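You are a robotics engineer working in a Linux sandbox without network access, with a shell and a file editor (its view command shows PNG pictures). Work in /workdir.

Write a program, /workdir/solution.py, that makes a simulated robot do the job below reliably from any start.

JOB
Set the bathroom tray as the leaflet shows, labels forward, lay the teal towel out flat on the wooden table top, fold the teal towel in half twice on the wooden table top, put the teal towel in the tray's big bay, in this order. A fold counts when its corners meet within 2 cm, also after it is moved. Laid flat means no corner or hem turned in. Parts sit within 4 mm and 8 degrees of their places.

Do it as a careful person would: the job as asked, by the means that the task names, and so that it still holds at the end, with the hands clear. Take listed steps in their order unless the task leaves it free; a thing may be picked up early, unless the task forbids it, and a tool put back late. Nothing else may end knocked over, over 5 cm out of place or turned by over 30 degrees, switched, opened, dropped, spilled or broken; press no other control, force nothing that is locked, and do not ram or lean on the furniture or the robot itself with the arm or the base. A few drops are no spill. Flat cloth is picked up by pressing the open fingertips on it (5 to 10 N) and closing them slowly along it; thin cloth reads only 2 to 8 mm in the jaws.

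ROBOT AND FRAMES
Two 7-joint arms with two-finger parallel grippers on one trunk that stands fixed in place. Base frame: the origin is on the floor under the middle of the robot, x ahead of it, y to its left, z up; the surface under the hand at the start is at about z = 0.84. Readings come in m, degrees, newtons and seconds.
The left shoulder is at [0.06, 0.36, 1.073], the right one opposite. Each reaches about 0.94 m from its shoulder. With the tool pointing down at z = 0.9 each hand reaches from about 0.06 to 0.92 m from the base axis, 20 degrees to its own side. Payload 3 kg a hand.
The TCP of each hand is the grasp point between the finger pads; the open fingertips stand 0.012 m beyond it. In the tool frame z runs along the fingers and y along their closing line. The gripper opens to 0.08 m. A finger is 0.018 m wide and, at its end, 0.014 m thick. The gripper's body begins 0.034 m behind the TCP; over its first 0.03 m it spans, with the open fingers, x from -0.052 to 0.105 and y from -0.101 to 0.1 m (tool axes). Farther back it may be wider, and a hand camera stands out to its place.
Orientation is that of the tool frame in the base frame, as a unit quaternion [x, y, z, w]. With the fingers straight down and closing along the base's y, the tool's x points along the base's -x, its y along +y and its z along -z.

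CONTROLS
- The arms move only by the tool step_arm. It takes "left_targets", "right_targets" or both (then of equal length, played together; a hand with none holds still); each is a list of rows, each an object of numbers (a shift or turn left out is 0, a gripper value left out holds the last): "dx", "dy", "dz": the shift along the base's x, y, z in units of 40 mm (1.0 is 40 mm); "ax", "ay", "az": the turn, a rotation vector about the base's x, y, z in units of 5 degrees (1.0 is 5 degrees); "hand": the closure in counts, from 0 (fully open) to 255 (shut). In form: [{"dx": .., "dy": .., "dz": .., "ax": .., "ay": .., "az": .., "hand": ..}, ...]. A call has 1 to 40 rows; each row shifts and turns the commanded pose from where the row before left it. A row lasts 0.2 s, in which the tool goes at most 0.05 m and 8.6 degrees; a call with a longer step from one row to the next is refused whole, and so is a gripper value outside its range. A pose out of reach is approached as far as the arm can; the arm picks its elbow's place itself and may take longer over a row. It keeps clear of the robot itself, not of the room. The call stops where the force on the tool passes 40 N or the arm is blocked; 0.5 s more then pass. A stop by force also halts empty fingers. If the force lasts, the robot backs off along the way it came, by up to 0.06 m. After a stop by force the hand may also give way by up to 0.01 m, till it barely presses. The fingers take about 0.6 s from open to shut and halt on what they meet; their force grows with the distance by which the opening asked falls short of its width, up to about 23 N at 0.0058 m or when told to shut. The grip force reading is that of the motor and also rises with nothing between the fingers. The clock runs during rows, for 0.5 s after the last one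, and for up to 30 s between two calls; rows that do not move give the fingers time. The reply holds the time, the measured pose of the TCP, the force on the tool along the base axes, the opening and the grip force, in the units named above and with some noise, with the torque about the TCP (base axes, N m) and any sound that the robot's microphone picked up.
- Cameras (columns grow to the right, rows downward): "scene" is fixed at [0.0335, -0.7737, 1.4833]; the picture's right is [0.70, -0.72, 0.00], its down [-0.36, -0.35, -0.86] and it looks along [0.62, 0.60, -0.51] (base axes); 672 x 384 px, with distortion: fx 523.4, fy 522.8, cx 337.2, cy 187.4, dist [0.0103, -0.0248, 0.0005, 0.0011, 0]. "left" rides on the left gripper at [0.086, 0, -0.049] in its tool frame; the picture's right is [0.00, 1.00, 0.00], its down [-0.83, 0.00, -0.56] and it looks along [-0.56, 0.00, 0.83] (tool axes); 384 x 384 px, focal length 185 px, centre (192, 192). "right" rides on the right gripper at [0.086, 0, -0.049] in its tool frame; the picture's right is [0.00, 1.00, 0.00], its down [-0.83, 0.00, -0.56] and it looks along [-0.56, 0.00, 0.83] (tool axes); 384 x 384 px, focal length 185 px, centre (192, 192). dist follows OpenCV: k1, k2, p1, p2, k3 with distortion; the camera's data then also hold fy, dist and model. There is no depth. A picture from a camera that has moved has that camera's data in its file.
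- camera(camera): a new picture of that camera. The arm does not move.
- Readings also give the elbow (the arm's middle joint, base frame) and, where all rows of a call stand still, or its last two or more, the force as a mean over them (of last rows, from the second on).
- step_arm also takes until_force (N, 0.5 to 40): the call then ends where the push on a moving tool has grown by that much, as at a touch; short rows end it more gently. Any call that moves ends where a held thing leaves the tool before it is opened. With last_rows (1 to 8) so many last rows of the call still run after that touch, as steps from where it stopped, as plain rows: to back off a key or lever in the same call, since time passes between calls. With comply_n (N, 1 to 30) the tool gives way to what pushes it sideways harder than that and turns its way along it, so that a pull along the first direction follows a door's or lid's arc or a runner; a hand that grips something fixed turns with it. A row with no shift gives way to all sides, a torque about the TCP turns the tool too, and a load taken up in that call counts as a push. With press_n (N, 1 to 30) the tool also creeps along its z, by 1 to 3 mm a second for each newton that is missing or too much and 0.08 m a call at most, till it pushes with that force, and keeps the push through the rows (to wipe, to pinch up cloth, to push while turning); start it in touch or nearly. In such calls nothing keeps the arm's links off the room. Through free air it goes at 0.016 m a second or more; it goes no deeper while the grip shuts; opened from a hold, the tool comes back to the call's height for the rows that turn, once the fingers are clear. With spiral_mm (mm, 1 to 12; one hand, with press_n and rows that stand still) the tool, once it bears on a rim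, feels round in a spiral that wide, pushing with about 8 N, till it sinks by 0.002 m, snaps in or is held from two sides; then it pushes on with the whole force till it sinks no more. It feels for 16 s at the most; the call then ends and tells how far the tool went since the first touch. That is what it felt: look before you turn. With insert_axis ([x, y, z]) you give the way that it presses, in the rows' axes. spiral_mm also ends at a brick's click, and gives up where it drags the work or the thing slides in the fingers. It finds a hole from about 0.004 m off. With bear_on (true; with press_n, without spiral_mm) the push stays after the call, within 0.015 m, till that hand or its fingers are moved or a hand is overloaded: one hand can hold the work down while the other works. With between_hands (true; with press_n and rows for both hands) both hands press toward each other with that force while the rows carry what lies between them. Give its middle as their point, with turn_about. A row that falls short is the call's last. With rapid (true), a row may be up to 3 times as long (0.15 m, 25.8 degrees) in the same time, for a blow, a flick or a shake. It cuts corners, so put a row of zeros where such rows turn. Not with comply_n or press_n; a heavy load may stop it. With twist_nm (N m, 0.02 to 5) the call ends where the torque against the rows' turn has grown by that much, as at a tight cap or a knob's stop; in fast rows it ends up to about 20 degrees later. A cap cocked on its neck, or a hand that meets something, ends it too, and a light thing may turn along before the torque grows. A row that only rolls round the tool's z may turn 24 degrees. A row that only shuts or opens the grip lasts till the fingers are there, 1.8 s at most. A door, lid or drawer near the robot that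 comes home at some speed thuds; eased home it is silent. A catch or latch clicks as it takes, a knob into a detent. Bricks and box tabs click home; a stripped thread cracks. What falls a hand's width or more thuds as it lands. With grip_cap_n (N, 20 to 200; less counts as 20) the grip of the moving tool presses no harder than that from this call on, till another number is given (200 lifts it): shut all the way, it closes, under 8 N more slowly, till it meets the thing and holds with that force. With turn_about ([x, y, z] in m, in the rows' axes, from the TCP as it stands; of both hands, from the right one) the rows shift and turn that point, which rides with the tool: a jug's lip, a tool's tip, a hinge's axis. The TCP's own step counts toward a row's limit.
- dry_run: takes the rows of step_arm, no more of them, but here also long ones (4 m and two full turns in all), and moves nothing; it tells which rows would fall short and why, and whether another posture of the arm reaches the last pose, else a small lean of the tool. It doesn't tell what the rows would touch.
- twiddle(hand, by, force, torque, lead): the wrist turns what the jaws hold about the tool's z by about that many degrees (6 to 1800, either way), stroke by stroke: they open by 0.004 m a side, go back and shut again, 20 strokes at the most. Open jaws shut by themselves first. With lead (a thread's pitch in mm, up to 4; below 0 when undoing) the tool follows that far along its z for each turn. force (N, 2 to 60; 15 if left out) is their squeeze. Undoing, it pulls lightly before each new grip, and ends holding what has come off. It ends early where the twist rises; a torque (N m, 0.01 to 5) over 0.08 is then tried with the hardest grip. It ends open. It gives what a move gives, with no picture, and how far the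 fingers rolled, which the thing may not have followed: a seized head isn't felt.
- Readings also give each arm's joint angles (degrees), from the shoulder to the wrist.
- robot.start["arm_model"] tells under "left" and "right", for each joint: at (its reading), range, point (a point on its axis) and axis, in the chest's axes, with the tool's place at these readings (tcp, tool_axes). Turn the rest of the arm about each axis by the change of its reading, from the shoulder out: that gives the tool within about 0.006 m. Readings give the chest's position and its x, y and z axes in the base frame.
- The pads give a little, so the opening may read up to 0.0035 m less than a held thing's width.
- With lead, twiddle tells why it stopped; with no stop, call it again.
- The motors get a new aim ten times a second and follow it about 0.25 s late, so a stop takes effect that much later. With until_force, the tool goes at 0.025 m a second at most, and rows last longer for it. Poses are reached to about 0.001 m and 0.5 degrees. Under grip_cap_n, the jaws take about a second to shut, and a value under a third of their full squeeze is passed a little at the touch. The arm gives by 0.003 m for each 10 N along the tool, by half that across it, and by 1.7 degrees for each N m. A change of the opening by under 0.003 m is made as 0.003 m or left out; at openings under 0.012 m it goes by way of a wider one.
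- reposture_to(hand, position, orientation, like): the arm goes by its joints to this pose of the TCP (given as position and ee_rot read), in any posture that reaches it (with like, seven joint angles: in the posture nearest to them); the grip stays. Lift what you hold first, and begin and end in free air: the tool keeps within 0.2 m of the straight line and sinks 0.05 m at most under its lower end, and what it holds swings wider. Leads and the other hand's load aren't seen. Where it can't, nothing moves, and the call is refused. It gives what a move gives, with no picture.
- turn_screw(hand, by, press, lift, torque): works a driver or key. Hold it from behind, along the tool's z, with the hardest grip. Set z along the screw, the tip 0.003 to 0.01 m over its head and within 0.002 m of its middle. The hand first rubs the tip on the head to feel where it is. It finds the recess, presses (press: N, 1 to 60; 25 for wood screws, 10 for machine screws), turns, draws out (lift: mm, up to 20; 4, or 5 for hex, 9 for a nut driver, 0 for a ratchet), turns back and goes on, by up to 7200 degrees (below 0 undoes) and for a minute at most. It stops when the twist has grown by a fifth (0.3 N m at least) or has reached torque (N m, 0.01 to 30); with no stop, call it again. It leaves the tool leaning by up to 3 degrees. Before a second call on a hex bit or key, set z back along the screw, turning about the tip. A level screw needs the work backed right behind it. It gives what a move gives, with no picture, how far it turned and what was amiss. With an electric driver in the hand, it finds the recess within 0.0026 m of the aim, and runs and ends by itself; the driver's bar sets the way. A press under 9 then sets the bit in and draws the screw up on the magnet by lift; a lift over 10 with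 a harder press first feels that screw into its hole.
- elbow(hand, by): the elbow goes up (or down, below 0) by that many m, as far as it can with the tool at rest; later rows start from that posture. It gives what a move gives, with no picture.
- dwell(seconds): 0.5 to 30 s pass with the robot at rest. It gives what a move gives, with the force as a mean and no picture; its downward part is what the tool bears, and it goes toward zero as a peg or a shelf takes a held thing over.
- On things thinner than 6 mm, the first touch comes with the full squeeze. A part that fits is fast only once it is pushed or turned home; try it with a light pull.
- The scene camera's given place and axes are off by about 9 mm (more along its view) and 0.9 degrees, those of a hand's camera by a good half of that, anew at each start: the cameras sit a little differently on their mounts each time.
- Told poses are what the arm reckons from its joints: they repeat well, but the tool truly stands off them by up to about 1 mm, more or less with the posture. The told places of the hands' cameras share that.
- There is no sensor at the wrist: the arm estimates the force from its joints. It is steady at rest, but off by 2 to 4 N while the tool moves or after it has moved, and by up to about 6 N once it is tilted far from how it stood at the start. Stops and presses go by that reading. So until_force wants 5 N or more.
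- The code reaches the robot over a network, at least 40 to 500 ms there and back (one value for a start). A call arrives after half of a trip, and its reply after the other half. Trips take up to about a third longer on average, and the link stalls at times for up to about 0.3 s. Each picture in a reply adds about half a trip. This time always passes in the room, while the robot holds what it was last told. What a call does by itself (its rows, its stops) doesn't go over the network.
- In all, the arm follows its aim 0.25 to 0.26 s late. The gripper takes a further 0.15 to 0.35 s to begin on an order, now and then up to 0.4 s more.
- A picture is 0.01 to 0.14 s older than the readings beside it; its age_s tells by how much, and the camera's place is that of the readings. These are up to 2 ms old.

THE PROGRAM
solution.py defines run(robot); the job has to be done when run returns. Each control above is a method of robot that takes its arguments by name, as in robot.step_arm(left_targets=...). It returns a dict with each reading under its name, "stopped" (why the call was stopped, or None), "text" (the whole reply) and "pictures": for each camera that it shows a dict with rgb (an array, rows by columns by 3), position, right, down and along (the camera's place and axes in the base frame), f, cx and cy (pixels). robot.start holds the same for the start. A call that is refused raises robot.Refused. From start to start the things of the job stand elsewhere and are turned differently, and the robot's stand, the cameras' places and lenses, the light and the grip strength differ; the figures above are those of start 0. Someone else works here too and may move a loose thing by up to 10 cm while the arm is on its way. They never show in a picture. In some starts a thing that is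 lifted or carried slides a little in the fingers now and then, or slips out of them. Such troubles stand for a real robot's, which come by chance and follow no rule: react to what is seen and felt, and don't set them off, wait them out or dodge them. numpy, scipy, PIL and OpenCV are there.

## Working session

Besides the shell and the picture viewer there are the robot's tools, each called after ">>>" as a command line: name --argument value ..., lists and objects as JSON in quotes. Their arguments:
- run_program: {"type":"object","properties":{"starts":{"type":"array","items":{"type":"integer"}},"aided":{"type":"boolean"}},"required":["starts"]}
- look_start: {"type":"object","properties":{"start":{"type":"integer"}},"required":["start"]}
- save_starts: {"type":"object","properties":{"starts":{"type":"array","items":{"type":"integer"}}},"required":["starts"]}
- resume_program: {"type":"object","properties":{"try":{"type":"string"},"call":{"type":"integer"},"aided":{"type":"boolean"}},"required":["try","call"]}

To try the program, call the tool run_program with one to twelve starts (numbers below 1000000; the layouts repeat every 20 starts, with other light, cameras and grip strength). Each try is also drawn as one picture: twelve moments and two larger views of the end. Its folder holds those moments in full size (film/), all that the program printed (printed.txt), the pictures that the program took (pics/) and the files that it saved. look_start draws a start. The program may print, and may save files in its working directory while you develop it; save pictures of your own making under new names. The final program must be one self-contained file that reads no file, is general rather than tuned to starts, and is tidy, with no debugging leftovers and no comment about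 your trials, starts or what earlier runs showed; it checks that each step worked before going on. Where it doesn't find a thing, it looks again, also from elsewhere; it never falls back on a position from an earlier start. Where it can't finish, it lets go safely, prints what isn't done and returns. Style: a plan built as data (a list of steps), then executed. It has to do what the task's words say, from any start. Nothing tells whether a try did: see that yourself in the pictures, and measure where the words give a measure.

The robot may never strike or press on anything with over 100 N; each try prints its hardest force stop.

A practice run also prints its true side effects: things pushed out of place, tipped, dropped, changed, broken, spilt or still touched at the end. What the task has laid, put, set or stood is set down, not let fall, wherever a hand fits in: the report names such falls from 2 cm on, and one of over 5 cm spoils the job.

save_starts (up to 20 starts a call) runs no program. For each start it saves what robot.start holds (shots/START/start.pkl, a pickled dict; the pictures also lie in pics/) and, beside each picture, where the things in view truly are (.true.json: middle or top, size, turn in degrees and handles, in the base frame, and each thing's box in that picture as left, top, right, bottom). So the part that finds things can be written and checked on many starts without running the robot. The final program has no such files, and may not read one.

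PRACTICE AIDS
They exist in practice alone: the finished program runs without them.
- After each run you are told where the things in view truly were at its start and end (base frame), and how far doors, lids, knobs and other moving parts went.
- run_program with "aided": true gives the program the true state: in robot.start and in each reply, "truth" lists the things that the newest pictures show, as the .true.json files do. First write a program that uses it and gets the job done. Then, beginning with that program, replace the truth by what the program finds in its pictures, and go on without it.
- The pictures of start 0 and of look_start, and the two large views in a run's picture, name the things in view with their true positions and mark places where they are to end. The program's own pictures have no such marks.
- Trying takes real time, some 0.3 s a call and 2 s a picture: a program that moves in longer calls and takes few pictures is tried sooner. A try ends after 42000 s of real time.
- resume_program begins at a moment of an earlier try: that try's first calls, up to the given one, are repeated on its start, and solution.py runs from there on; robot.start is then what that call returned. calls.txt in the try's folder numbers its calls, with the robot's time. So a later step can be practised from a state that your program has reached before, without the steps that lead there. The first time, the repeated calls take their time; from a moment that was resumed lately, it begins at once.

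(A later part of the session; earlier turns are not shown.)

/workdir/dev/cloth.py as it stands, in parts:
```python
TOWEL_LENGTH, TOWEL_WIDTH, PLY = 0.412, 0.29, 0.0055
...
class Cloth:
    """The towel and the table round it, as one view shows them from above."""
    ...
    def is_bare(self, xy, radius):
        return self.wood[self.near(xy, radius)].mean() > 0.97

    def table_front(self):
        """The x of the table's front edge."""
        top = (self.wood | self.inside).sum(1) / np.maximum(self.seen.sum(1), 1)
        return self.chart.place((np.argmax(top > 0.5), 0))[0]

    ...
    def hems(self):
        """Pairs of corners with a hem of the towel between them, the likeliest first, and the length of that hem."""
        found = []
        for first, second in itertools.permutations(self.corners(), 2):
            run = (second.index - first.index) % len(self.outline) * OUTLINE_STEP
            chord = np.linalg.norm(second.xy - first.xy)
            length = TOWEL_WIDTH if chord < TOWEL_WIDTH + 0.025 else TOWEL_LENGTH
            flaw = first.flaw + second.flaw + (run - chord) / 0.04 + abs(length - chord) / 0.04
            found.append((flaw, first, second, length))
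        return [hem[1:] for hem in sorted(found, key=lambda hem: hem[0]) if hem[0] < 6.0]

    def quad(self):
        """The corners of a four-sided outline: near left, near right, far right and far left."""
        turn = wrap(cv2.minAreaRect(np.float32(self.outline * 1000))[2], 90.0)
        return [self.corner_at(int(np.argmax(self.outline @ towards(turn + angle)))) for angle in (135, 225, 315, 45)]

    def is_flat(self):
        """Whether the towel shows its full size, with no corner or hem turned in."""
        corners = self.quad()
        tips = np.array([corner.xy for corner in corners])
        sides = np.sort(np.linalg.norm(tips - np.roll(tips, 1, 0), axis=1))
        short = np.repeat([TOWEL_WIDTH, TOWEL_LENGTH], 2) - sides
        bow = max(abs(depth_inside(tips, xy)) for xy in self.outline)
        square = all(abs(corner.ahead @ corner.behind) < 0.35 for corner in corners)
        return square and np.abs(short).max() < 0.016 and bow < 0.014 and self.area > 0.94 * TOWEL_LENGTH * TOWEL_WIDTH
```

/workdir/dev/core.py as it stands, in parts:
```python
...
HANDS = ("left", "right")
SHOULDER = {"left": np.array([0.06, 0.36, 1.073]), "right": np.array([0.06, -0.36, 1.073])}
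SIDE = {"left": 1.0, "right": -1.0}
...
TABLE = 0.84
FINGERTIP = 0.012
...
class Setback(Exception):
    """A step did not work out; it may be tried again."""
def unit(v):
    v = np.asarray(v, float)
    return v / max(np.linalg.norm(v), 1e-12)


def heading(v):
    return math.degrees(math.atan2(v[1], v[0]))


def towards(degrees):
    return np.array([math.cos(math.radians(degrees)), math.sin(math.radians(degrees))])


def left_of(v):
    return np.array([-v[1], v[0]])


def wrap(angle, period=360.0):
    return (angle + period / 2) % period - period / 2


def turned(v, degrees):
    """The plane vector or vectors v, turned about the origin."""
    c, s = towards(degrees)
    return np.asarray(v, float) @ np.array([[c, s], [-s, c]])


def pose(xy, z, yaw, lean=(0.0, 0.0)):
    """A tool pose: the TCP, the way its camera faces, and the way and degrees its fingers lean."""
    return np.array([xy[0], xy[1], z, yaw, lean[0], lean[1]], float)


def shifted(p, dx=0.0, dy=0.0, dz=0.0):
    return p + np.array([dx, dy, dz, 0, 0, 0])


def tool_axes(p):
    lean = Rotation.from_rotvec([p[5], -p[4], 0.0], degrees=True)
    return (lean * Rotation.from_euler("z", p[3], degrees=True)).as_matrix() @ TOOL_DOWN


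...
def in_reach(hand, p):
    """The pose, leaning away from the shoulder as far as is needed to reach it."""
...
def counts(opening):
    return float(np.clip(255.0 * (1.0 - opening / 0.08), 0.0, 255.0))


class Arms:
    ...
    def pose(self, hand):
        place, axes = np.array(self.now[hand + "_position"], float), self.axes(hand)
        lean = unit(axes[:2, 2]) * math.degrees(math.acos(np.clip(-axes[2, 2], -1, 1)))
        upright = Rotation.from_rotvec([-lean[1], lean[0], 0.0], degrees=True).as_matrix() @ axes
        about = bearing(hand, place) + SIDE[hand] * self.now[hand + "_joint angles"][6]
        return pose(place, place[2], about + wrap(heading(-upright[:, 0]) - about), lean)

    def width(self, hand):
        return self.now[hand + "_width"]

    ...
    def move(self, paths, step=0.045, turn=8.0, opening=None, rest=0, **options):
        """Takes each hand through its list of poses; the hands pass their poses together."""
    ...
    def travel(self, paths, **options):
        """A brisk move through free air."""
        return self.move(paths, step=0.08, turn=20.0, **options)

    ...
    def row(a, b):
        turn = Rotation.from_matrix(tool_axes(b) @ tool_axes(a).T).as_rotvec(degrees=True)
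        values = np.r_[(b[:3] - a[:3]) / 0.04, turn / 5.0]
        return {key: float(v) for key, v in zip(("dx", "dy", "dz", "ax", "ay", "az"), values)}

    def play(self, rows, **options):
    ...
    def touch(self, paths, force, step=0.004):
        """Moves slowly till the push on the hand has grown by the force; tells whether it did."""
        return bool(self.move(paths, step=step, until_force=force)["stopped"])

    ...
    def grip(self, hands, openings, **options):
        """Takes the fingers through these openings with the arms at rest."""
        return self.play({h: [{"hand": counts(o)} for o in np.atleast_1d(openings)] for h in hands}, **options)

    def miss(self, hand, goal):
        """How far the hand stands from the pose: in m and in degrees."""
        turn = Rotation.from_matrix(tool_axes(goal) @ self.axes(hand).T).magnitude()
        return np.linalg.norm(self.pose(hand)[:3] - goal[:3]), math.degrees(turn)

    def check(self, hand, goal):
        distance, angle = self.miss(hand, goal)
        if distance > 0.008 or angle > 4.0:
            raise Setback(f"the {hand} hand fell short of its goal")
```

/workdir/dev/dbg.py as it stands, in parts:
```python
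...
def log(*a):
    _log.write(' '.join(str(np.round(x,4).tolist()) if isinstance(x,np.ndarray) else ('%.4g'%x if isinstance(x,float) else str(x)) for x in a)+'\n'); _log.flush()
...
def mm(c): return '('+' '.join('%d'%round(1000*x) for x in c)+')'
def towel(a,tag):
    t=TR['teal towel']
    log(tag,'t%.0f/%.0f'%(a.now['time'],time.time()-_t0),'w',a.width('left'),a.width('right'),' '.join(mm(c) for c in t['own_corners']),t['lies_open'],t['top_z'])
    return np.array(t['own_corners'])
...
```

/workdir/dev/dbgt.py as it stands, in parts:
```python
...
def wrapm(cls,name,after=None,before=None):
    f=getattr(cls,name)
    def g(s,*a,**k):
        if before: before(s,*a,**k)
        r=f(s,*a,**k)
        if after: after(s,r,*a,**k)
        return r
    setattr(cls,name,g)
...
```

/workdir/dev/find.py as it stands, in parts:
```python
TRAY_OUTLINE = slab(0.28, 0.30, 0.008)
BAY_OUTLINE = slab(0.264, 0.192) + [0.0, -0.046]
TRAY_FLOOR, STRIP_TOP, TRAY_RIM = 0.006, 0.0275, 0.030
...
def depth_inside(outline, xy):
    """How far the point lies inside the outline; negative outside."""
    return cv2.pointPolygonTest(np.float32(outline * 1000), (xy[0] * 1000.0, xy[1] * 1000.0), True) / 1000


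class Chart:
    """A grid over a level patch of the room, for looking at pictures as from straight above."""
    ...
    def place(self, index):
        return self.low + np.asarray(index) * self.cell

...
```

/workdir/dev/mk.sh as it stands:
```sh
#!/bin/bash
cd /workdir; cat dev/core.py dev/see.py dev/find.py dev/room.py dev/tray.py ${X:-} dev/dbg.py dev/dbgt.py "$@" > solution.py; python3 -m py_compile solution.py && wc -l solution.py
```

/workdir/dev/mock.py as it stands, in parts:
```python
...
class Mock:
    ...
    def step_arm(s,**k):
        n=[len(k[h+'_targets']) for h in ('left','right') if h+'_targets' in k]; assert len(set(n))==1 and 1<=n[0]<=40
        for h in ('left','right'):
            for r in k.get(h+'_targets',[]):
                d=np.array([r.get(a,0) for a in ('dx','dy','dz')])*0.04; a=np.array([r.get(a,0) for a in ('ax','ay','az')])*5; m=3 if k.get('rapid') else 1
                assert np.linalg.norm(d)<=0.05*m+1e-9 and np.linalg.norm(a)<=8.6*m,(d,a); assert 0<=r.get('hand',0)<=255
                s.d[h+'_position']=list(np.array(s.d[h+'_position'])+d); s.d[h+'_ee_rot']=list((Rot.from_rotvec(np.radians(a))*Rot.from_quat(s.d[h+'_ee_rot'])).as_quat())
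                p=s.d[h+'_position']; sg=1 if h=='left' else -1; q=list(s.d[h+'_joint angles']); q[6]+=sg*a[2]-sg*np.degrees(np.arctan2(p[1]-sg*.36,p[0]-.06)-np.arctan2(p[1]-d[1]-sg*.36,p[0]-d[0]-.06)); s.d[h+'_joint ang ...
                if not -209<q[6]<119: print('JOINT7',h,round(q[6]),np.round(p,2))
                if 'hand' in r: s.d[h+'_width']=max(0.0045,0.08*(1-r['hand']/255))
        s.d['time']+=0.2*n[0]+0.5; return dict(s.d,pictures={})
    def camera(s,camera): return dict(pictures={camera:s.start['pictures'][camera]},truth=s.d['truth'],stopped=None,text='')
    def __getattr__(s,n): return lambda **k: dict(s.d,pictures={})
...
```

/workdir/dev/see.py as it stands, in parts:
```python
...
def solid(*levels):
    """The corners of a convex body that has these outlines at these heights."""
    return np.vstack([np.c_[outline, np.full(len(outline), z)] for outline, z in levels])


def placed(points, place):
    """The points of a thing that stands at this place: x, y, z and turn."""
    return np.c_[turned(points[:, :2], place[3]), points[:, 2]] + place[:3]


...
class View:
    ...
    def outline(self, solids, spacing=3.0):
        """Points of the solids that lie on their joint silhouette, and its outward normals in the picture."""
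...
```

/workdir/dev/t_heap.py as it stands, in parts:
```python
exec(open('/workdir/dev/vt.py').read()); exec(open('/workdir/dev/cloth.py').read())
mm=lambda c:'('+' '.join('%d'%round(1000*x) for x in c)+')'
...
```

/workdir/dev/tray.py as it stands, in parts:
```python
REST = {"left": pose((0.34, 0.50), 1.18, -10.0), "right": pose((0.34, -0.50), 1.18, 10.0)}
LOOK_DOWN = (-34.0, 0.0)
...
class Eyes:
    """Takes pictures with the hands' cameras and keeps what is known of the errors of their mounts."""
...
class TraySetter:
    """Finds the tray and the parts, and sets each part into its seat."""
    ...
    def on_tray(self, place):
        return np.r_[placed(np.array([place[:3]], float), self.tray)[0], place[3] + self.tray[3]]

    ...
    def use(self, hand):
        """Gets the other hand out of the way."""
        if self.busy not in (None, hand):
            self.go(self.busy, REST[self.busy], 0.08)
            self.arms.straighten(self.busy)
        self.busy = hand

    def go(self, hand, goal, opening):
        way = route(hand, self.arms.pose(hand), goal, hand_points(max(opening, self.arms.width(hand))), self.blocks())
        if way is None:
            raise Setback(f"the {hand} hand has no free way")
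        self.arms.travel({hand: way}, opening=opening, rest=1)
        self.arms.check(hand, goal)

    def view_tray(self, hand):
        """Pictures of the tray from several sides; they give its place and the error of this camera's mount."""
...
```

View /workdir/v/a.png

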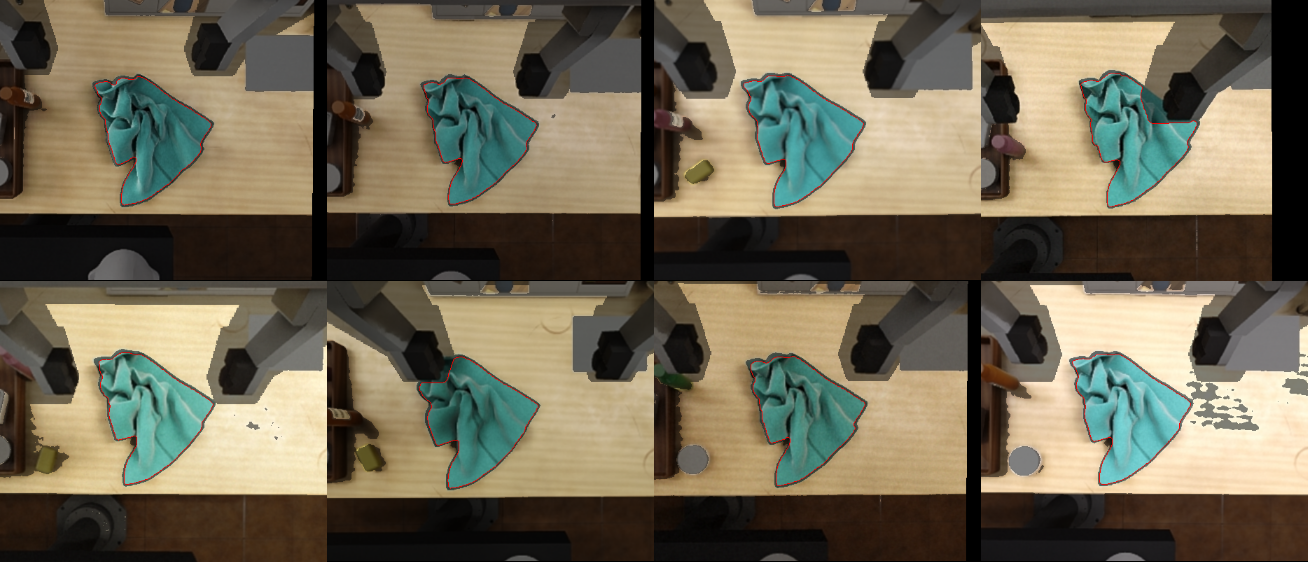

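```bash
cd /workdir; grep -h "after\|before" runs/016*/log.txt | cut -c1-150; cat > dev/towel.py <<'E'


# The towel's sides when it lies flat, folded once and folded twice.
FLAT, STRIP, PACKET = (TOWEL_LENGTH, TOWEL_WIDTH), (TOWEL_LENGTH, 0.145), (0.21, 0.145)
PRESS = 7.0
# The inner layer gains on the outer one in the second fold, so the first fold leaves it this much short.
LAYER_LEAD = 0.005
# The ways of the hands: how far along, and how high over the table.
DRAG_ARC = ((0.05, 0.375), (0.11, 0.35), (0.19, 0.30), (0.27, 0.22), (0.34, 0.13), (0.385, 0.03))
LAY_ARC = ((0.04, 0.285), (0.09, 0.26), (0.15, 0.22), (0.21, 0.16), (0.26, 0.09), (0.288, 0.027))
# The same, by shares of the whole way.
FIRST_FOLD_ARC = ((0.1, 0.06), (0.45, 0.135), (0.6, 0.13), (0.9, 0.06), (1.0, 0.03))
SECOND_FOLD_ARC = ((0.08, 0.06), (0.42, 0.17), (0.6, 0.165), (0.9, 0.08), (1.0, 0.045))
STOW_ARC = ((0.0, 0.205), (0.2, 0.165), (0.5, 0.13), (0.8, 0.085), (1.0, 0.035))


@dataclass
class Pinch:
    """Where the open fingers are pressed on the cloth. A ploughing pinch keeps its inner finger still."""
    pose: np.ndarray
    opening: float
    plough: np.ndarray = None


def on_table(p, gap):
    """The pose, at the height at which its lowest fingertip is this far over the table."""
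    axes = tool_axes(p)
    return shifted(p, dz=TABLE + gap + FINGERTIP * abs(axes[2, 2]) + 0.009 * abs(axes[2, 0]) - p[2])


def corner_pinch(hand, tip, along, inward, yaw, lean=0.0):
    """A pinch across the hem that runs from the tip along this way."""
    p = pose(tip + 0.025 * along + 0.013 * inward, TABLE + 0.02, yaw, lean * along)
    return Pinch(on_table(in_reach(hand, p), 0.0035), 0.047)


def hem_pinch(hand, hem, inward, yaw, bite, gap, layers):
    """A pinch with one finger on the table outside the hem and the other on top of the layers."""
    opening = bite + gap
    tilt = math.degrees(math.asin((layers - 1) * PLY / (opening + 0.014)))
    p = in_reach(hand, pose(hem + inward * (bite - gap) / 2, TABLE + 0.02, yaw, inward * tilt))
    along, closing = tool_axes(p)[:, 2], tool_axes(p)[:, 1]
    p = on_table(shifted(p, *(-FINGERTIP * along[:2])), 0.003 + abs(closing[2]) * (opening / 2 + 0.01))
    return Pinch(p, opening, closing * np.sign(closing[:2] @ inward))


def arc(hand, start, end, shape, floor=TABLE):
    """Poses from one to the other at the heights of the shape."""
    return [in_reach(hand, pose(p, floor + z, p[3], p[4:])) for p, z in ((start + (end - start) * t, z) for t, z in shape)]


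class TowelFolder:
    """Lays the towel out beside the tray, with its long side across the robot, folds it and puts it in the bay."""

    def __init__(self, arms, eyes, setter):
        self.arms, self.eyes, self.setter = arms, eyes, setter
        self.front = None
        self.cloth = None
        self.twists = {}
        self.tows = 0

    # Seeing

    @property
    def side(self):
        """The y of the tray's side that faces the towel."""
        return placed(solid((TRAY_OUTLINE, 0.0)), self.setter.tray)[:, 1].min()

    def look(self, layers=1, at=None):
        """Clears the hands and looks down on the towel, from other places too till all of it is in sight."""
        near = self.setter.tray[0] - 0.185 if self.front is None else self.front
        at = np.array([near + 0.29, self.side - 0.24]) if at is None else at
        chart = Chart((near - 0.12, self.side - 0.75), (near + 0.46, self.side + 0.22), 0.0015)
        self.cloth = None
        for _ in range(3):
            self.rise()
            goals = {"left": pose((near + 0.07, self.side + 0.28), 1.18, -30.0), "right": in_reach("right", pose(at, 1.16, 0.0, LOOK_DOWN))}
            self.arms.travel(goals, opening=0.08, rest=1)
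            self.cloth = Cloth(self.eyes.look("right"), chart, TABLE + 0.001 + 0.003 * layers)
            if self.cloth.is_whole:
                break
            at = np.array([min(self.cloth.outline[:, 0].max() - 0.03, near + 0.36), self.cloth.middle[1]])
        if self.front is None:
            self.front = self.cloth.table_front()

    def corner_near(self, hand, xy, radius):
        """The likeliest corner of the towel that the hand's camera shows near this place."""
        cloth = Cloth(self.eyes.look(hand), Chart(xy - radius - 0.06, xy + radius + 0.06, 0.001), TABLE + 0.004)
        corners = [corner for corner in cloth.corners() if np.linalg.norm(corner.xy - xy) < radius and corner.flaw < 3.5]
        if not corners:
            raise Setback("the towel's corner is not where it should be")
        return corners[0]

    def is_over_table(self, xy):
        return self.front + 0.008 < xy[0] < self.front + 0.35 and xy[1] < self.side - 0.015

    def lies_flat(self):
        return self.cloth is not None and self.cloth.has_sides(FLAT) and self.lies_ready()

    def lies_folded_once(self):
        return self.cloth is not None and self.cloth.has_sides(STRIP)

    def lies_folded_twice(self):
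        return self.cloth is not None and self.cloth.has_sides(PACKET)

    def lies_ready(self):
        """Whether the hands can get at the corners and fold the towel where it lies."""
        near_left, near_right, far_right, far_left = tips = [corner.xy for corner in self.cloth.quad()]
        reach = np.linalg.norm(far_left - SHOULDER["left"][:2])
        return all(map(self.is_over_table, tips)) and reach < 0.94 and abs(heading(near_right - near_left) + 90.0) < 20.0

    # Handling

    def rise(self):
        low = {hand: self.arms.pose(hand) for hand in HANDS if self.arms.pose(hand)[2] < 0.99}
        if low:
            self.arms.move({hand: shifted(p, dz=1.02 - p[2]) for hand, p in low.items()})

    def hover(self, pinches):
        """Brings the open hands over their pinches."""
        ways = {hand: [in_reach(hand, shifted(pinch.pose, dz=z)) for z in (0.17, 0.06)] for hand, pinch in pinches.items()}
        self.arms.travel(ways, opening=next(iter(pinches.values())).opening, rest=1)
        for hand, way in ways.items():
            self.arms.check(hand, way[-1])

    def aim(self, pinches, tips):
        """Hovers, and shifts each pinch by as much as its corner turns out to lie elsewhere."""
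        self.hover(pinches)
        for hand, tip in tips.items():
            pinches[hand].pose[:2] += self.corner_near(hand, tip, 0.015).xy - tip

    def pinch(self, pinches, layers=1):
        """Presses the fingertips on the cloth and closes them slowly."""
        self.arms.move({hand: [shifted(pinch.pose, dz=0.025), pinch.pose] for hand, pinch in pinches.items()}, step=0.025)
        rows = {}
        for hand, pinch in pinches.items():
            if pinch.plough is None:
                rows[hand] = [{"hand": counts(pinch.opening * share)} for share in (2 / 3, 1 / 3, 0.0)]
            else:
                shift = self.arms.row(pinch.pose, shifted(pinch.pose, *(pinch.plough * pinch.opening / 16)))
                rows[hand] = [{}, *(shift | {"hand": counts(pinch.opening * k / 8)} for k in range(7, 0, -1)), {"hand": 255.0}, {}, {}]
        self.arms.play(rows, press_n=PRESS)
        self.check_held(pinches, layers)

    def check_held(self, hands, layers=1):
        for hand in hands:
            if self.arms.width(hand) < {1: 0.0015, 2: 0.007, 4: 0.0115}[layers]:
                raise Setback(f"the {hand} hand does not hold all that it should of the towel")

    def carry(self, ways, layers=1, step=0.03):
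        self.arms.move(ways, step=step)
        self.check_held(ways, layers)
        if max(self.arms.miss(hand, way[-1])[0] for hand, way in ways.items()) > 0.015:
            raise Setback("the hands fell short with the towel")

    def span(self, xy, z, direction, length, inward=0.0, back=0.0):
        """The poses in which the hands hold a hem that runs from the left one, at xy, in this direction."""
        along = towards(direction)
        return tuple(in_reach(hand, pose(xy + along * length * (hand == "right"), z, direction + self.twists[hand],
                                         SIDE[hand] * inward * along - (back, 0.0))) for hand in HANDS)

    def carry_hem(self, spans, step=0.03):
        self.carry(dict(zip(HANDS, zip(*spans))), step=step)

    def hem_in_hand(self):
        """The direction and the distance from the left hand to the right one."""
        reach = (self.arms.pose("right") - self.arms.pose("left"))[:2]
        return heading(reach), np.linalg.norm(reach)

    # Laying flat

    def hem_pinches(self, first, second):
        """Pinches at these two corners, whose hem runs from the first to the second, and their tips; or None."""
        inward = left_of(unit(second.xy - first.xy))
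        for left, right in ((first.xy, second.xy), (second.xy, first.xy)):
            along = unit(right - left)
            lean = 18.0 * (np.linalg.norm(right - left) < 0.33)
            if -140.0 < heading(along) < 10.0 and np.linalg.norm(left - SHOULDER["left"][:2]) < 0.9:
                return ({"left": corner_pinch("left", left, along, inward, heading(along), lean),
                         "right": corner_pinch("right", right, -along, inward, heading(along) + 180.0, lean)},
                        {"left": left, "right": right})
        return None

    def drag_open(self):
        """With a short hem in the hands: draws the towel out toward the robot and gives the right hand its far left corner."""
        y = self.side - 0.07
        far = min(self.front + 0.36, SHOULDER["left"][0] + math.sqrt(0.83 ** 2 - (y - SHOULDER["left"][1]) ** 2))
        length = TOWEL_WIDTH - 0.047

        def at(back, z, direction=-88.0):
            return self.span(np.array([far - back, y]), TABLE + z, direction, length, 15.0)

        direction, held = self.hem_in_hand()
        lifted = self.span(self.arms.pose("left")[:2] + 0.03 * left_of(towards(direction)), 1.0, direction, held, 18.0)
        self.carry_hem([lifted, at(0.12, 0.44, -75.0), at(0.03, 0.44, -85.0)], step=0.04)
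        self.carry_hem([at(0.0, 0.43)], step=0.008)
        backs, heights = np.transpose(DRAG_ARC)
        last = min(backs[-1], far - 0.315)
        self.carry_hem([at(back, np.interp(back, backs, heights)) for back in (*backs[backs < last - 0.01], last)])
        self.arms.grip(["right"], 0.05)
        self.arms.move({"left": pose((far - backs[-1], y + 0.02), TABLE + 0.025, -88.0, (0.0, -15.0)),
                        "right": shifted(self.arms.pose("right"), 0.02, -0.02, 0.06)})
        self.arms.travel({"right": pose((far - 0.04, y - 0.19), 1.05, 45.0)}, opening=0.08, rest=1)
        corner = self.corner_near("right", np.array([far - 0.02, y + 0.02]), 0.07)
        pinches = {"right": corner_pinch("right", corner.xy, corner.ahead, left_of(corner.ahead), heading(-corner.ahead))}
        self.aim(pinches, {"right": corner.xy})
        self.pinch(pinches)
        self.twists = {"left": -90.0, "right": 0.0}

    def hang_and_lay(self):
        """With a long hem in the hands: hangs the towel over the table's front, draws the hem taut and lays it away."""
        left, right = self.arms.pose("left"), self.arms.pose("right")
        direction, _ = self.hem_in_hand()
        hang = np.array([self.front + 0.005, self.side - 0.06])
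        back = float(np.clip((0.335 - hang[0]) * 350, 0.0, 22.0))
        if direction > -45.0:
            yaw = self.twists["right"]
            lift = [(left, pose(right[:2] - 0.03, 0.98, yaw - 10.0)), (left, pose(left[:2] + 0.28 * towards(-45.0), 1.05, yaw - 45.0))]
        else:
            lift = [self.span(left[:2] - (0.03, 0.0), 1.0, direction, 0.33)]
        turning = self.span(np.array([max(hang[0], 0.36), hang[1]]), 1.18, -70.0, 0.29)
        self.carry_hem([*lift, turning, self.span(hang, 1.18, -90.0, 0.30, back=back)], step=0.045)
        self.arms.touch({"right": self.span(hang, 1.18, -90.0, 0.38, back=back)[1]}, 7, step=0.01)
        length = self.hem_in_hand()[1] - 0.008
        self.carry_hem([self.span(hang + (x, 0.0), TABLE + z, -90.0, length, back=back * max(1.0 - x / 0.15, 0.0)) for x, z in LAY_ARC])
        self.arms.grip(HANDS, 0.05)

    def tow(self):
        """Where no hem can be taken: draws the towel along the table by one corner, so that it falls open another way."""
        corners = [corner for corner in self.cloth.corners() if self.is_over_table(corner.xy)]
        if not corners:
            raise Setback("no corner of the towel can be taken")
        corner = corners[0]
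        yaw = 30.0 + wrap(heading(corner.ahead) - 30.0, 180.0)
        pinches = {"right": corner_pinch("right", corner.xy, corner.ahead, left_of(corner.ahead), yaw)}
        self.hover(pinches)
        self.pinch(pinches)
        self.trail("right")

    def trail(self, hand):
        """Lifts the corner that the hand holds, trails the towel across the table from it and lets go."""
        here = self.arms.pose(hand)
        ends = [np.array([self.front + 0.27, self.side - y]) for y in (0.36, 0.12)]
        start, end = ends[::1 if hand == "left" or self.tows % 2 else -1]
        self.tows += 1
        start, end = (pose(xy, 0.0, here[3]) for xy in ((start + end) / 2 if hand == "left" else start, end - (0.2, 0.0)))
        self.arms.move({hand: [shifted(here, dz=max(1.05 - here[2], 0.0)), *arc(hand, start, end, ((0.0, 0.36), (0.5, 0.2), (1.0, 0.03)))]}, step=0.03)
        self.arms.grip([hand], 0.05)

    def lay_flat(self):
        for _ in range(5):
            if self.cloth is None:
                self.look()
            if self.lies_flat():
                return
            hems = [(grip, length) for first, second, length in self.cloth.hems()
                    if self.is_over_table(first.xy) and self.is_over_table(second.xy) and (grip := self.hem_pinches(first, second))]
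            self.twists = {"left": 0.0, "right": 180.0}
            if hems:
                (pinches, tips), length = hems[0]
                self.aim(pinches, tips)
                self.pinch(pinches)
                if length == TOWEL_WIDTH:
                    self.drag_open()
                self.hang_and_lay()
            else:
                self.tow()
            self.look()
        if not self.lies_flat():
            raise Setback("the towel does not lie flat")

    # Folding

    def fold_once(self):
        """Both hands take the near corners over to the far ones."""
        near_left, near_right, far_right, far_left = (corner.xy for corner in self.cloth.quad())
        along, far_along = unit(near_right - near_left), unit(far_right - far_left)
        tips = {"left": near_left, "right": near_right}
        pinches = {hand: hem_pinch(hand, tip + SIDE[hand] * 0.022 * along, left_of(along), heading(along) + 180.0 * (hand == "right"), 0.038, 0.012, 1)
                   for hand, tip in tips.items()}
        self.aim(pinches, tips)
        self.pinch(pinches)
        middle = (far_left + far_right) / 2 + LAYER_LEAD * far_along - 0.034 * left_of(far_along)
        length, ways = self.hem_in_hand()[1], {}
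        for hand in HANDS:
            start = self.arms.pose(hand)
            ways[hand] = arc(hand, start, pose(middle - SIDE[hand] * far_along * length / 2, 0.0, start[3]), FIRST_FOLD_ARC)
        self.carry(ways)
        self.arms.grip(HANDS, 0.05)
        self.look(2)
        if not self.lies_folded_once():
            raise Setback("the corners do not meet after the first fold")

    def fold_twice(self):
        """The right hand takes the strip's left end over to its right end."""
        near_left, near_right, far_right, far_left = (corner.xy for corner in self.cloth.quad())
        along = unit(far_right - far_left)
        across = -left_of(along)
        pinches = {"right": hem_pinch("right", far_left + 0.05 * unit(near_left - far_left), along, heading(-across), 0.045, 0.008, 2.3)}
        self.aim(pinches, {"right": far_left})
        self.pinch(pinches, 2)
        start = self.arms.pose("right")
        end = pose(far_right + 0.05 * across - (0.045 + LAYER_LEAD) * along, 0.0, start[3])
        self.carry({"right": arc("right", start, end, SECOND_FOLD_ARC)}, 2)
        self.arms.grip(["right"], 0.06)
        self.look(4)
        if not self.lies_folded_twice():
            raise Setback("the corners do not meet after the second fold")

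    def stow(self):
        """Lifts the folded towel by its open end and lays it into the bay, fold first."""
        near_left, near_right, far_right, far_left = tips = np.array([corner.xy for corner in self.cloth.quad()])
        inward, across = unit(near_left + far_left - near_right - far_right), unit(near_right - far_right)
        length, middle = (near_left + far_left - near_right - far_right) @ inward / 2, tips.mean(0)
        hems = [far_right + distance * across for distance in (0.042, 0.05, 0.06, 0.07)]
        hem = next((xy for xy in hems if self.cloth.is_bare(xy - 0.022 * inward, 0.012)), hems[-1])
        pinches = {"right": hem_pinch("right", hem, inward, heading(inward) - 90.0, 0.068, 0.01, 4.2)}
        self.aim(pinches, {"right": far_right})
        self.pinch(pinches, 4)
        start, bay = self.arms.pose("right"), self.setter.on_tray((*BAY_OUTLINE.mean(0), TRAY_FLOOR, 180.0))
        turn = wrap(bay[3] - heading(inward))
        first, last = (pose(bay[:2] + turned(hem + distance * inward - middle, turn), bay[2] + 0.26, start[3] + turn) for distance in (length, 0.05))
        self.carry({"right": [shifted(start, *(0.01 * inward), 0.035)]}, 4)
        lift = [pose(start[:2] + distance * inward, TABLE + z, start[3]) for distance, z in ((0.02, 0.08), (0.10, 0.18), (0.13, 0.26))]
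        self.carry({"right": [*lift, first]}, 4)
        self.carry({"right": arc("right", first, last, STOW_ARC, bay[2])}, 4, step=0.02)
        self.arms.grip(["right"], 0.07)
        self.look(6, bay[:2] + (0.05, -0.03))
        if not (self.lies_folded_twice() and self.lies_in_bay()):
            raise Setback("the towel does not lie folded in the bay")

    def lies_in_bay(self):
        bay = placed(solid((BAY_OUTLINE, 0.0)), self.setter.tray)[:, :2]
        return min(depth_inside(bay, xy) for xy in self.cloth.outline) > -0.006

    def let_go(self):
        """After a setback: sets down on the table what the hands still hold of the towel, and looks at it."""
        holding = [hand for hand in HANDS if 0.0015 < self.arms.width(hand) < 0.02]
        if any(self.arms.pose(hand)[2] > TABLE + 0.07 or self.arms.pose(hand)[0] < self.front for hand in holding):
            hand, other = holding[-1], HANDS[holding[-1] == "left"]
            self.arms.grip([other], 0.05)
            self.arms.move({other: [shifted(self.arms.pose(other), dz=0.08), REST[other]]})
            self.trail(hand)
        self.arms.grip(HANDS, 0.06)
        self.look()
E
python3 - <<'E'
s=open('/workdir/dev/cloth.py').read()
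s=s.replace("hem[0] < 6.0","hem[0] < 4.6")
s=s[:s.index("    def is_flat(self")]+'''    def has_sides(self, size):
        """Whether the outline is a rectangle of this size, with no corner or hem turned in or sticking out."""
        tips = np.array([corner.xy for corner in self.quad()])
        sides = np.sort(np.linalg.norm(tips - np.roll(tips, 1, 0), axis=1))
        bow = max(abs(depth_inside(tips, xy)) for xy in self.outline)
        return np.abs(sides - np.repeat(size[::-1], 2)).max() < 0.018 and bow < 0.016 and self.area > 0.93 * size[0] * size[1]
'''
open('/workdir/dev/cloth.py','w').write(s)
E
cat > dev/dbgw.py <<'E'
def tw(s,tag):
    t=TR.get('teal towel'); a=s.arms
    log(' p%d'%NP[0],tag,'t%.0f'%a.now['time'],*([' '.join(mm(c) for c in t['own_corners']),t['lies_open']] if t else []))
def _after_look(s,r,*a,**k):
    c=s.cloth; Q=np.array([q.xy for q in c.quad()]); tw(s,'look')
    log('    quad',' '.join(mm(q) for q in Q),'sides',mm(np.linalg.norm(Q-np.roll(Q,-1,0),axis=1)),'bow %.0f area %.0f'%(1e3*max(abs(depth_inside(Q,xy)) for xy in c.outline),1e4*c.area),c.is_whole,'front %.3f side %.3f'%(s.front,s.side))
wrapm(TowelFolder,'look',_after_look)
def _cn(s,c,h,xy,r):
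    t=TR.get('teal towel'); e=''
    if t: C=np.array(t['own_corners'])[:,:2]; e='true'+mm(min(c.xy-C,key=np.linalg.norm))
    log('  p%d corner'%NP[0],h,mm(c.xy-xy),'flaw %.1f'%c.flaw,e)
wrapm(TowelFolder,'corner_near',_cn)
wrapm(TowelFolder,'check_held',None,lambda s,hs,*a: log('  held',*[s.arms.width(h) for h in hs],traceback.extract_stack()[-3].name,'t%.0f'%s.arms.now['time']))
for _n in ('drag_open','hang_and_lay','tow','trail','fold_once','fold_twice','stow','let_go'): wrapm(TowelFolder,_n,None,lambda s,*a,_n=_n: log(_n.upper()))
wrapm(Arms,'touch',lambda s,r,p,f,**k: f==7 and log('  stretch',r,np.linalg.norm(s.pose('left')[:2]-s.pose('right')[:2])))
E
cat > dev/e18.py <<'E'
@guarded
def run(a):
    E=Eyes(a); T=TraySetter(a,E); W=TowelFolder(a,E,T); a.travel(REST); T.busy='right'
    t=TR.get('wooden bathroom tray'); c=TR['teal towel']['centre']; T.tray=T.first_tray=np.r_[c[0]-.006,c[1]+.397,TABLE,0]
    T.view_tray('right'); T.use('left'); T.view_tray('left') if 'm_start' not in os.getcwd() else 0; T.use('right')
    T.tray[1]-=0.03
    W.lay_flat(); W.fold_once(); W.fold_twice()
    T.tray[:2]=W.front+0.185,T.tray[1]-0.25; T.tray[1]+=0.0
    log('END')
E
X="dev/cloth.py dev/towel.py" dev/mk.sh dev/dbgw.py dev/e18.py; python3 dev/mock.py 8 | tail -3; tail -3 /tmp/m_start8/log.txt | cut -c1-250
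```

```text
before A B C0 C1 out (0 1 8 -8) side (0 1 -2 0) n -89 mid (590 -237 852) 0.26
after A B C0 C1 out (0 6 14 -4) side (0 1 -5 -2) n 1 mid (499 -289 853) 0.26
before A B C0 C1 out (0 6 14 -4) side (0 1 -5 -2) n 1 mid (499 -289 853) 0.26
after A B C0 C1 out (0 139 138 125) side (0 -70 -71 -61) n 85 mid (480 -280 856) 0.26
before A B C0 C1 out (0 139 138 125) side (0 -70 -71 -61) n 85 mid (480 -280 856) 0.26
after A B C0 C1 out (0 -39 -57 -51) side (0 -15 225 234) n -71 mid (460 -279 860) 0.25
before A B C0 C1 out (0 -39 -57 -51) side (0 -15 225 234) n -71 mid (460 -279 860) 0.25
   NOTE ['stopped in row 2 (right hand): the force on the tool passed its limit at 47 N (the readings are from after the stop); the commanded pose is 
SETBACK stopped in row 2 (right hand): the force on the tool passed its limit at 47 N (the readings are from after the stop); the commanded pose is no
1783 solution.py
mock ok, sim time 7
SETBACK the tray's holes were not made out ['g:1744', 'view_tray:978'] [0.34, 0.5, 1.18, -10.0, 0.0, 0.0] [0.405, 0.11, 1.04, 80.0, -0.0, 0.0]
```

```bash
cd /workdir; python3 - <<'E'
s=open('dev/mock.py').read()
s=s.replace("    def camera(s,camera): return","""    poly=None
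    def synth(s,h):
        import cv2
        R=Rot.from_quat(s.d[h+'_ee_rot']).as_matrix(); o=np.array(s.d[h+'_position'])+R@[.086,0,-.049]; A=[R@v for v in ([0,1,0],[-.829,0,-.559],[-.559,0,.829])]
        u,v=np.meshgrid((np.arange(384)-191.5)/185,(np.arange(384)-191.5)/185); r=u[...,None]*A[0]+v[...,None]*A[1]+A[2]; P=o+r*((0.844-o[2])/np.minimum(r[...,2:],-1e-3))
        im=np.zeros((384,384,3),np.uint8)+np.uint8([190,168,128]); im[P[...,0]<s.front]=(60,30,20); q=np.array(s.poly); ins=np.ones((384,384),bool)
        for a,b in zip(q,np.roll(q,-1,0)): ins&=(b[0]-a[0])*(P[...,1]-a[1])-(b[1]-a[1])*(P[...,0]-a[0])>0
        im[ins]=(40,130,115); return dict(pictures={h:dict(rgb=im,position=o,right=A[0],down=A[1],along=A[2],f=185,cx=192,cy=192)},truth=s.d['truth'],stopped=None,text='')
    def camera(s,camera): return s.synth(camera) if s.poly is not None and camera!='scene' else""")
s=s.replace("max(0.0045,","max(s.least,").replace("    poly=None","    poly=None; least=0.0045")
open('dev/mock.py','w').write(s)
E
cat >> dev/dbgw.py <<'E'
MOCK='m_start' in os.getcwd()
if MOCK:
    def _poly(kind,least=0.0045):
        def f(s,*a):
            r=s.arms.robot; r.front=x=s.setter.tray[0]-.185; y=s.side-.036; r.least=least
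            R=lambda x0,x1,y0,y1:[(x0,y0),(x0,y1),(x1,y1),(x1,y0)]; b=s.setter.tray[:2]+(0,-.046)
            r.poly={'heap':[(x+.02,y-.18),(x+.2,y-.375),(x+.3,y-.28),(x+.27,y-.16),(x+.12,y-.09)],'drag':R(x-.07,min(x+.34,.62),y-.01,y-.3),'flat':R(x+.03,x+.32,y,y-.412),'strip':R(x+.175,x+.32,y,y-.412),'packet':R(x+.175,x+.32,y-.202,y-.412),'bay':R(b[0]-.105,b[0]+.105,b[1]+.072,b[1]-.072)}[kind]
        return f
    wrapm(TowelFolder,'lay_flat',None,_poly('heap')); wrapm(TowelFolder,'drag_open',None,_poly('drag')); wrapm(TowelFolder,'hang_and_lay',None,_poly('flat'))
    wrapm(TowelFolder,'pinch',None,lambda s,*a: (k:={'fold_once':('strip',.005),'fold_twice':('packet',.009),'stow':('bay',.014)}.get(traceback.extract_stack()[-3].name)) and _poly(*k)(s))
E
cat > dev/e18.py <<'E'
@guarded
def run(a):
    E=Eyes(a); T=TraySetter(a,E); W=TowelFolder(a,E,T); a.travel(REST); T.busy='right'
    c=TR['teal towel']['centre']; T.tray=T.first_tray=np.r_[c[0]-.006,c[1]+.397,TABLE,0]
    if not MOCK: T.view_tray('right'); T.view_tray('left'); T.use('right')
    T.tray=T.tray-[0,.03,0,0]
    W.lay_flat(); W.fold_once(); W.fold_twice()
    if MOCK: W.stow(); W.tow(); W.let_go()
    log('END')
E
X="dev/cloth.py dev/towel.py" dev/mk.sh dev/dbgw.py dev/e18.py; python3 dev/mock.py 8 | tail -8; cut -c1-150 /tmp/m_start8/log.txt | grep -v "look t"
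```

```text
1793 solution.py
mock ok, sim time 85
    quad (292 -336) (471 -529) (570 -436) (389 -247) sides (264 136 262 132) bow 60 area 434 True front 0.270 side -0.120
  p2 corner left (-1 0) flaw 0.3 true(1 -34)
  p3 corner right (-1 -1) flaw 0.2 true(1 -31)
  held 0.0045 0.0045 pinch t8
DRAG_OPEN
  held 0.0045 0.0045 carry t12
  held 0.0045 0.0045 carry t13
  held 0.0045 0.0045 carry t17
  p4 corner right (-1 4) flaw 0.6 true(68 82)
  p5 corner right (1 0) flaw 0.3 true(68 82)
  held 0.0045 pinch t24
HANG_AND_LAY
  held 0.0045 0.0045 carry t30
  stretch False 0.38
  held 0.0045 0.0045 carry t36
    quad (300 -157) (300 -567) (590 -567) (589 -157) sides (409 289 409 289) bow 1 area 1186 True front 0.270 side -0.120
FOLD_ONCE
  p7 corner left (1 1) flaw 0.1 true(12 146)
  p8 corner right (1 0) flaw 0.2 true(-168 -68)
  held 0.005 0.005 pinch t46
  held 0.005 0.005 carry t49
    quad (447 -159) (447 -565) (589 -565) (589 -159) sides (407 142 406 142) bow 1 area 579 True front 0.270 side -0.120
FOLD_TWICE
  p10 corner right (0 2) flaw 0.2 true(49 91)
  held 0.009 pinch t58
  held 0.009 carry t62
    quad (449 -358) (449 -562) (588 -562) (588 -358) sides (204 139 204 139) bow 1 area 285 True front 0.270 side -0.120
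STOW
  p12 corner right (2 -5) flaw 0.1 true(121 -68)
  held 0.014 pinch t71
  held 0.014 carry t72
  held 0.014 carry t77
  held 0.014 carry t81
    quad (354 53) (354 -85) (555 -85) (555 53) sides (138 201 138 201) bow 1 area 277 True front 0.270 side -0.120
SETBACK the towel does not lie folded in the bay ['g:1744', 'stow:1671'] [0.34, 0.1602, 1.18, -30.0, 0.0, -0.0] [0.505, -0.046, 1.16, -0.0, -34.0, 0.0
```

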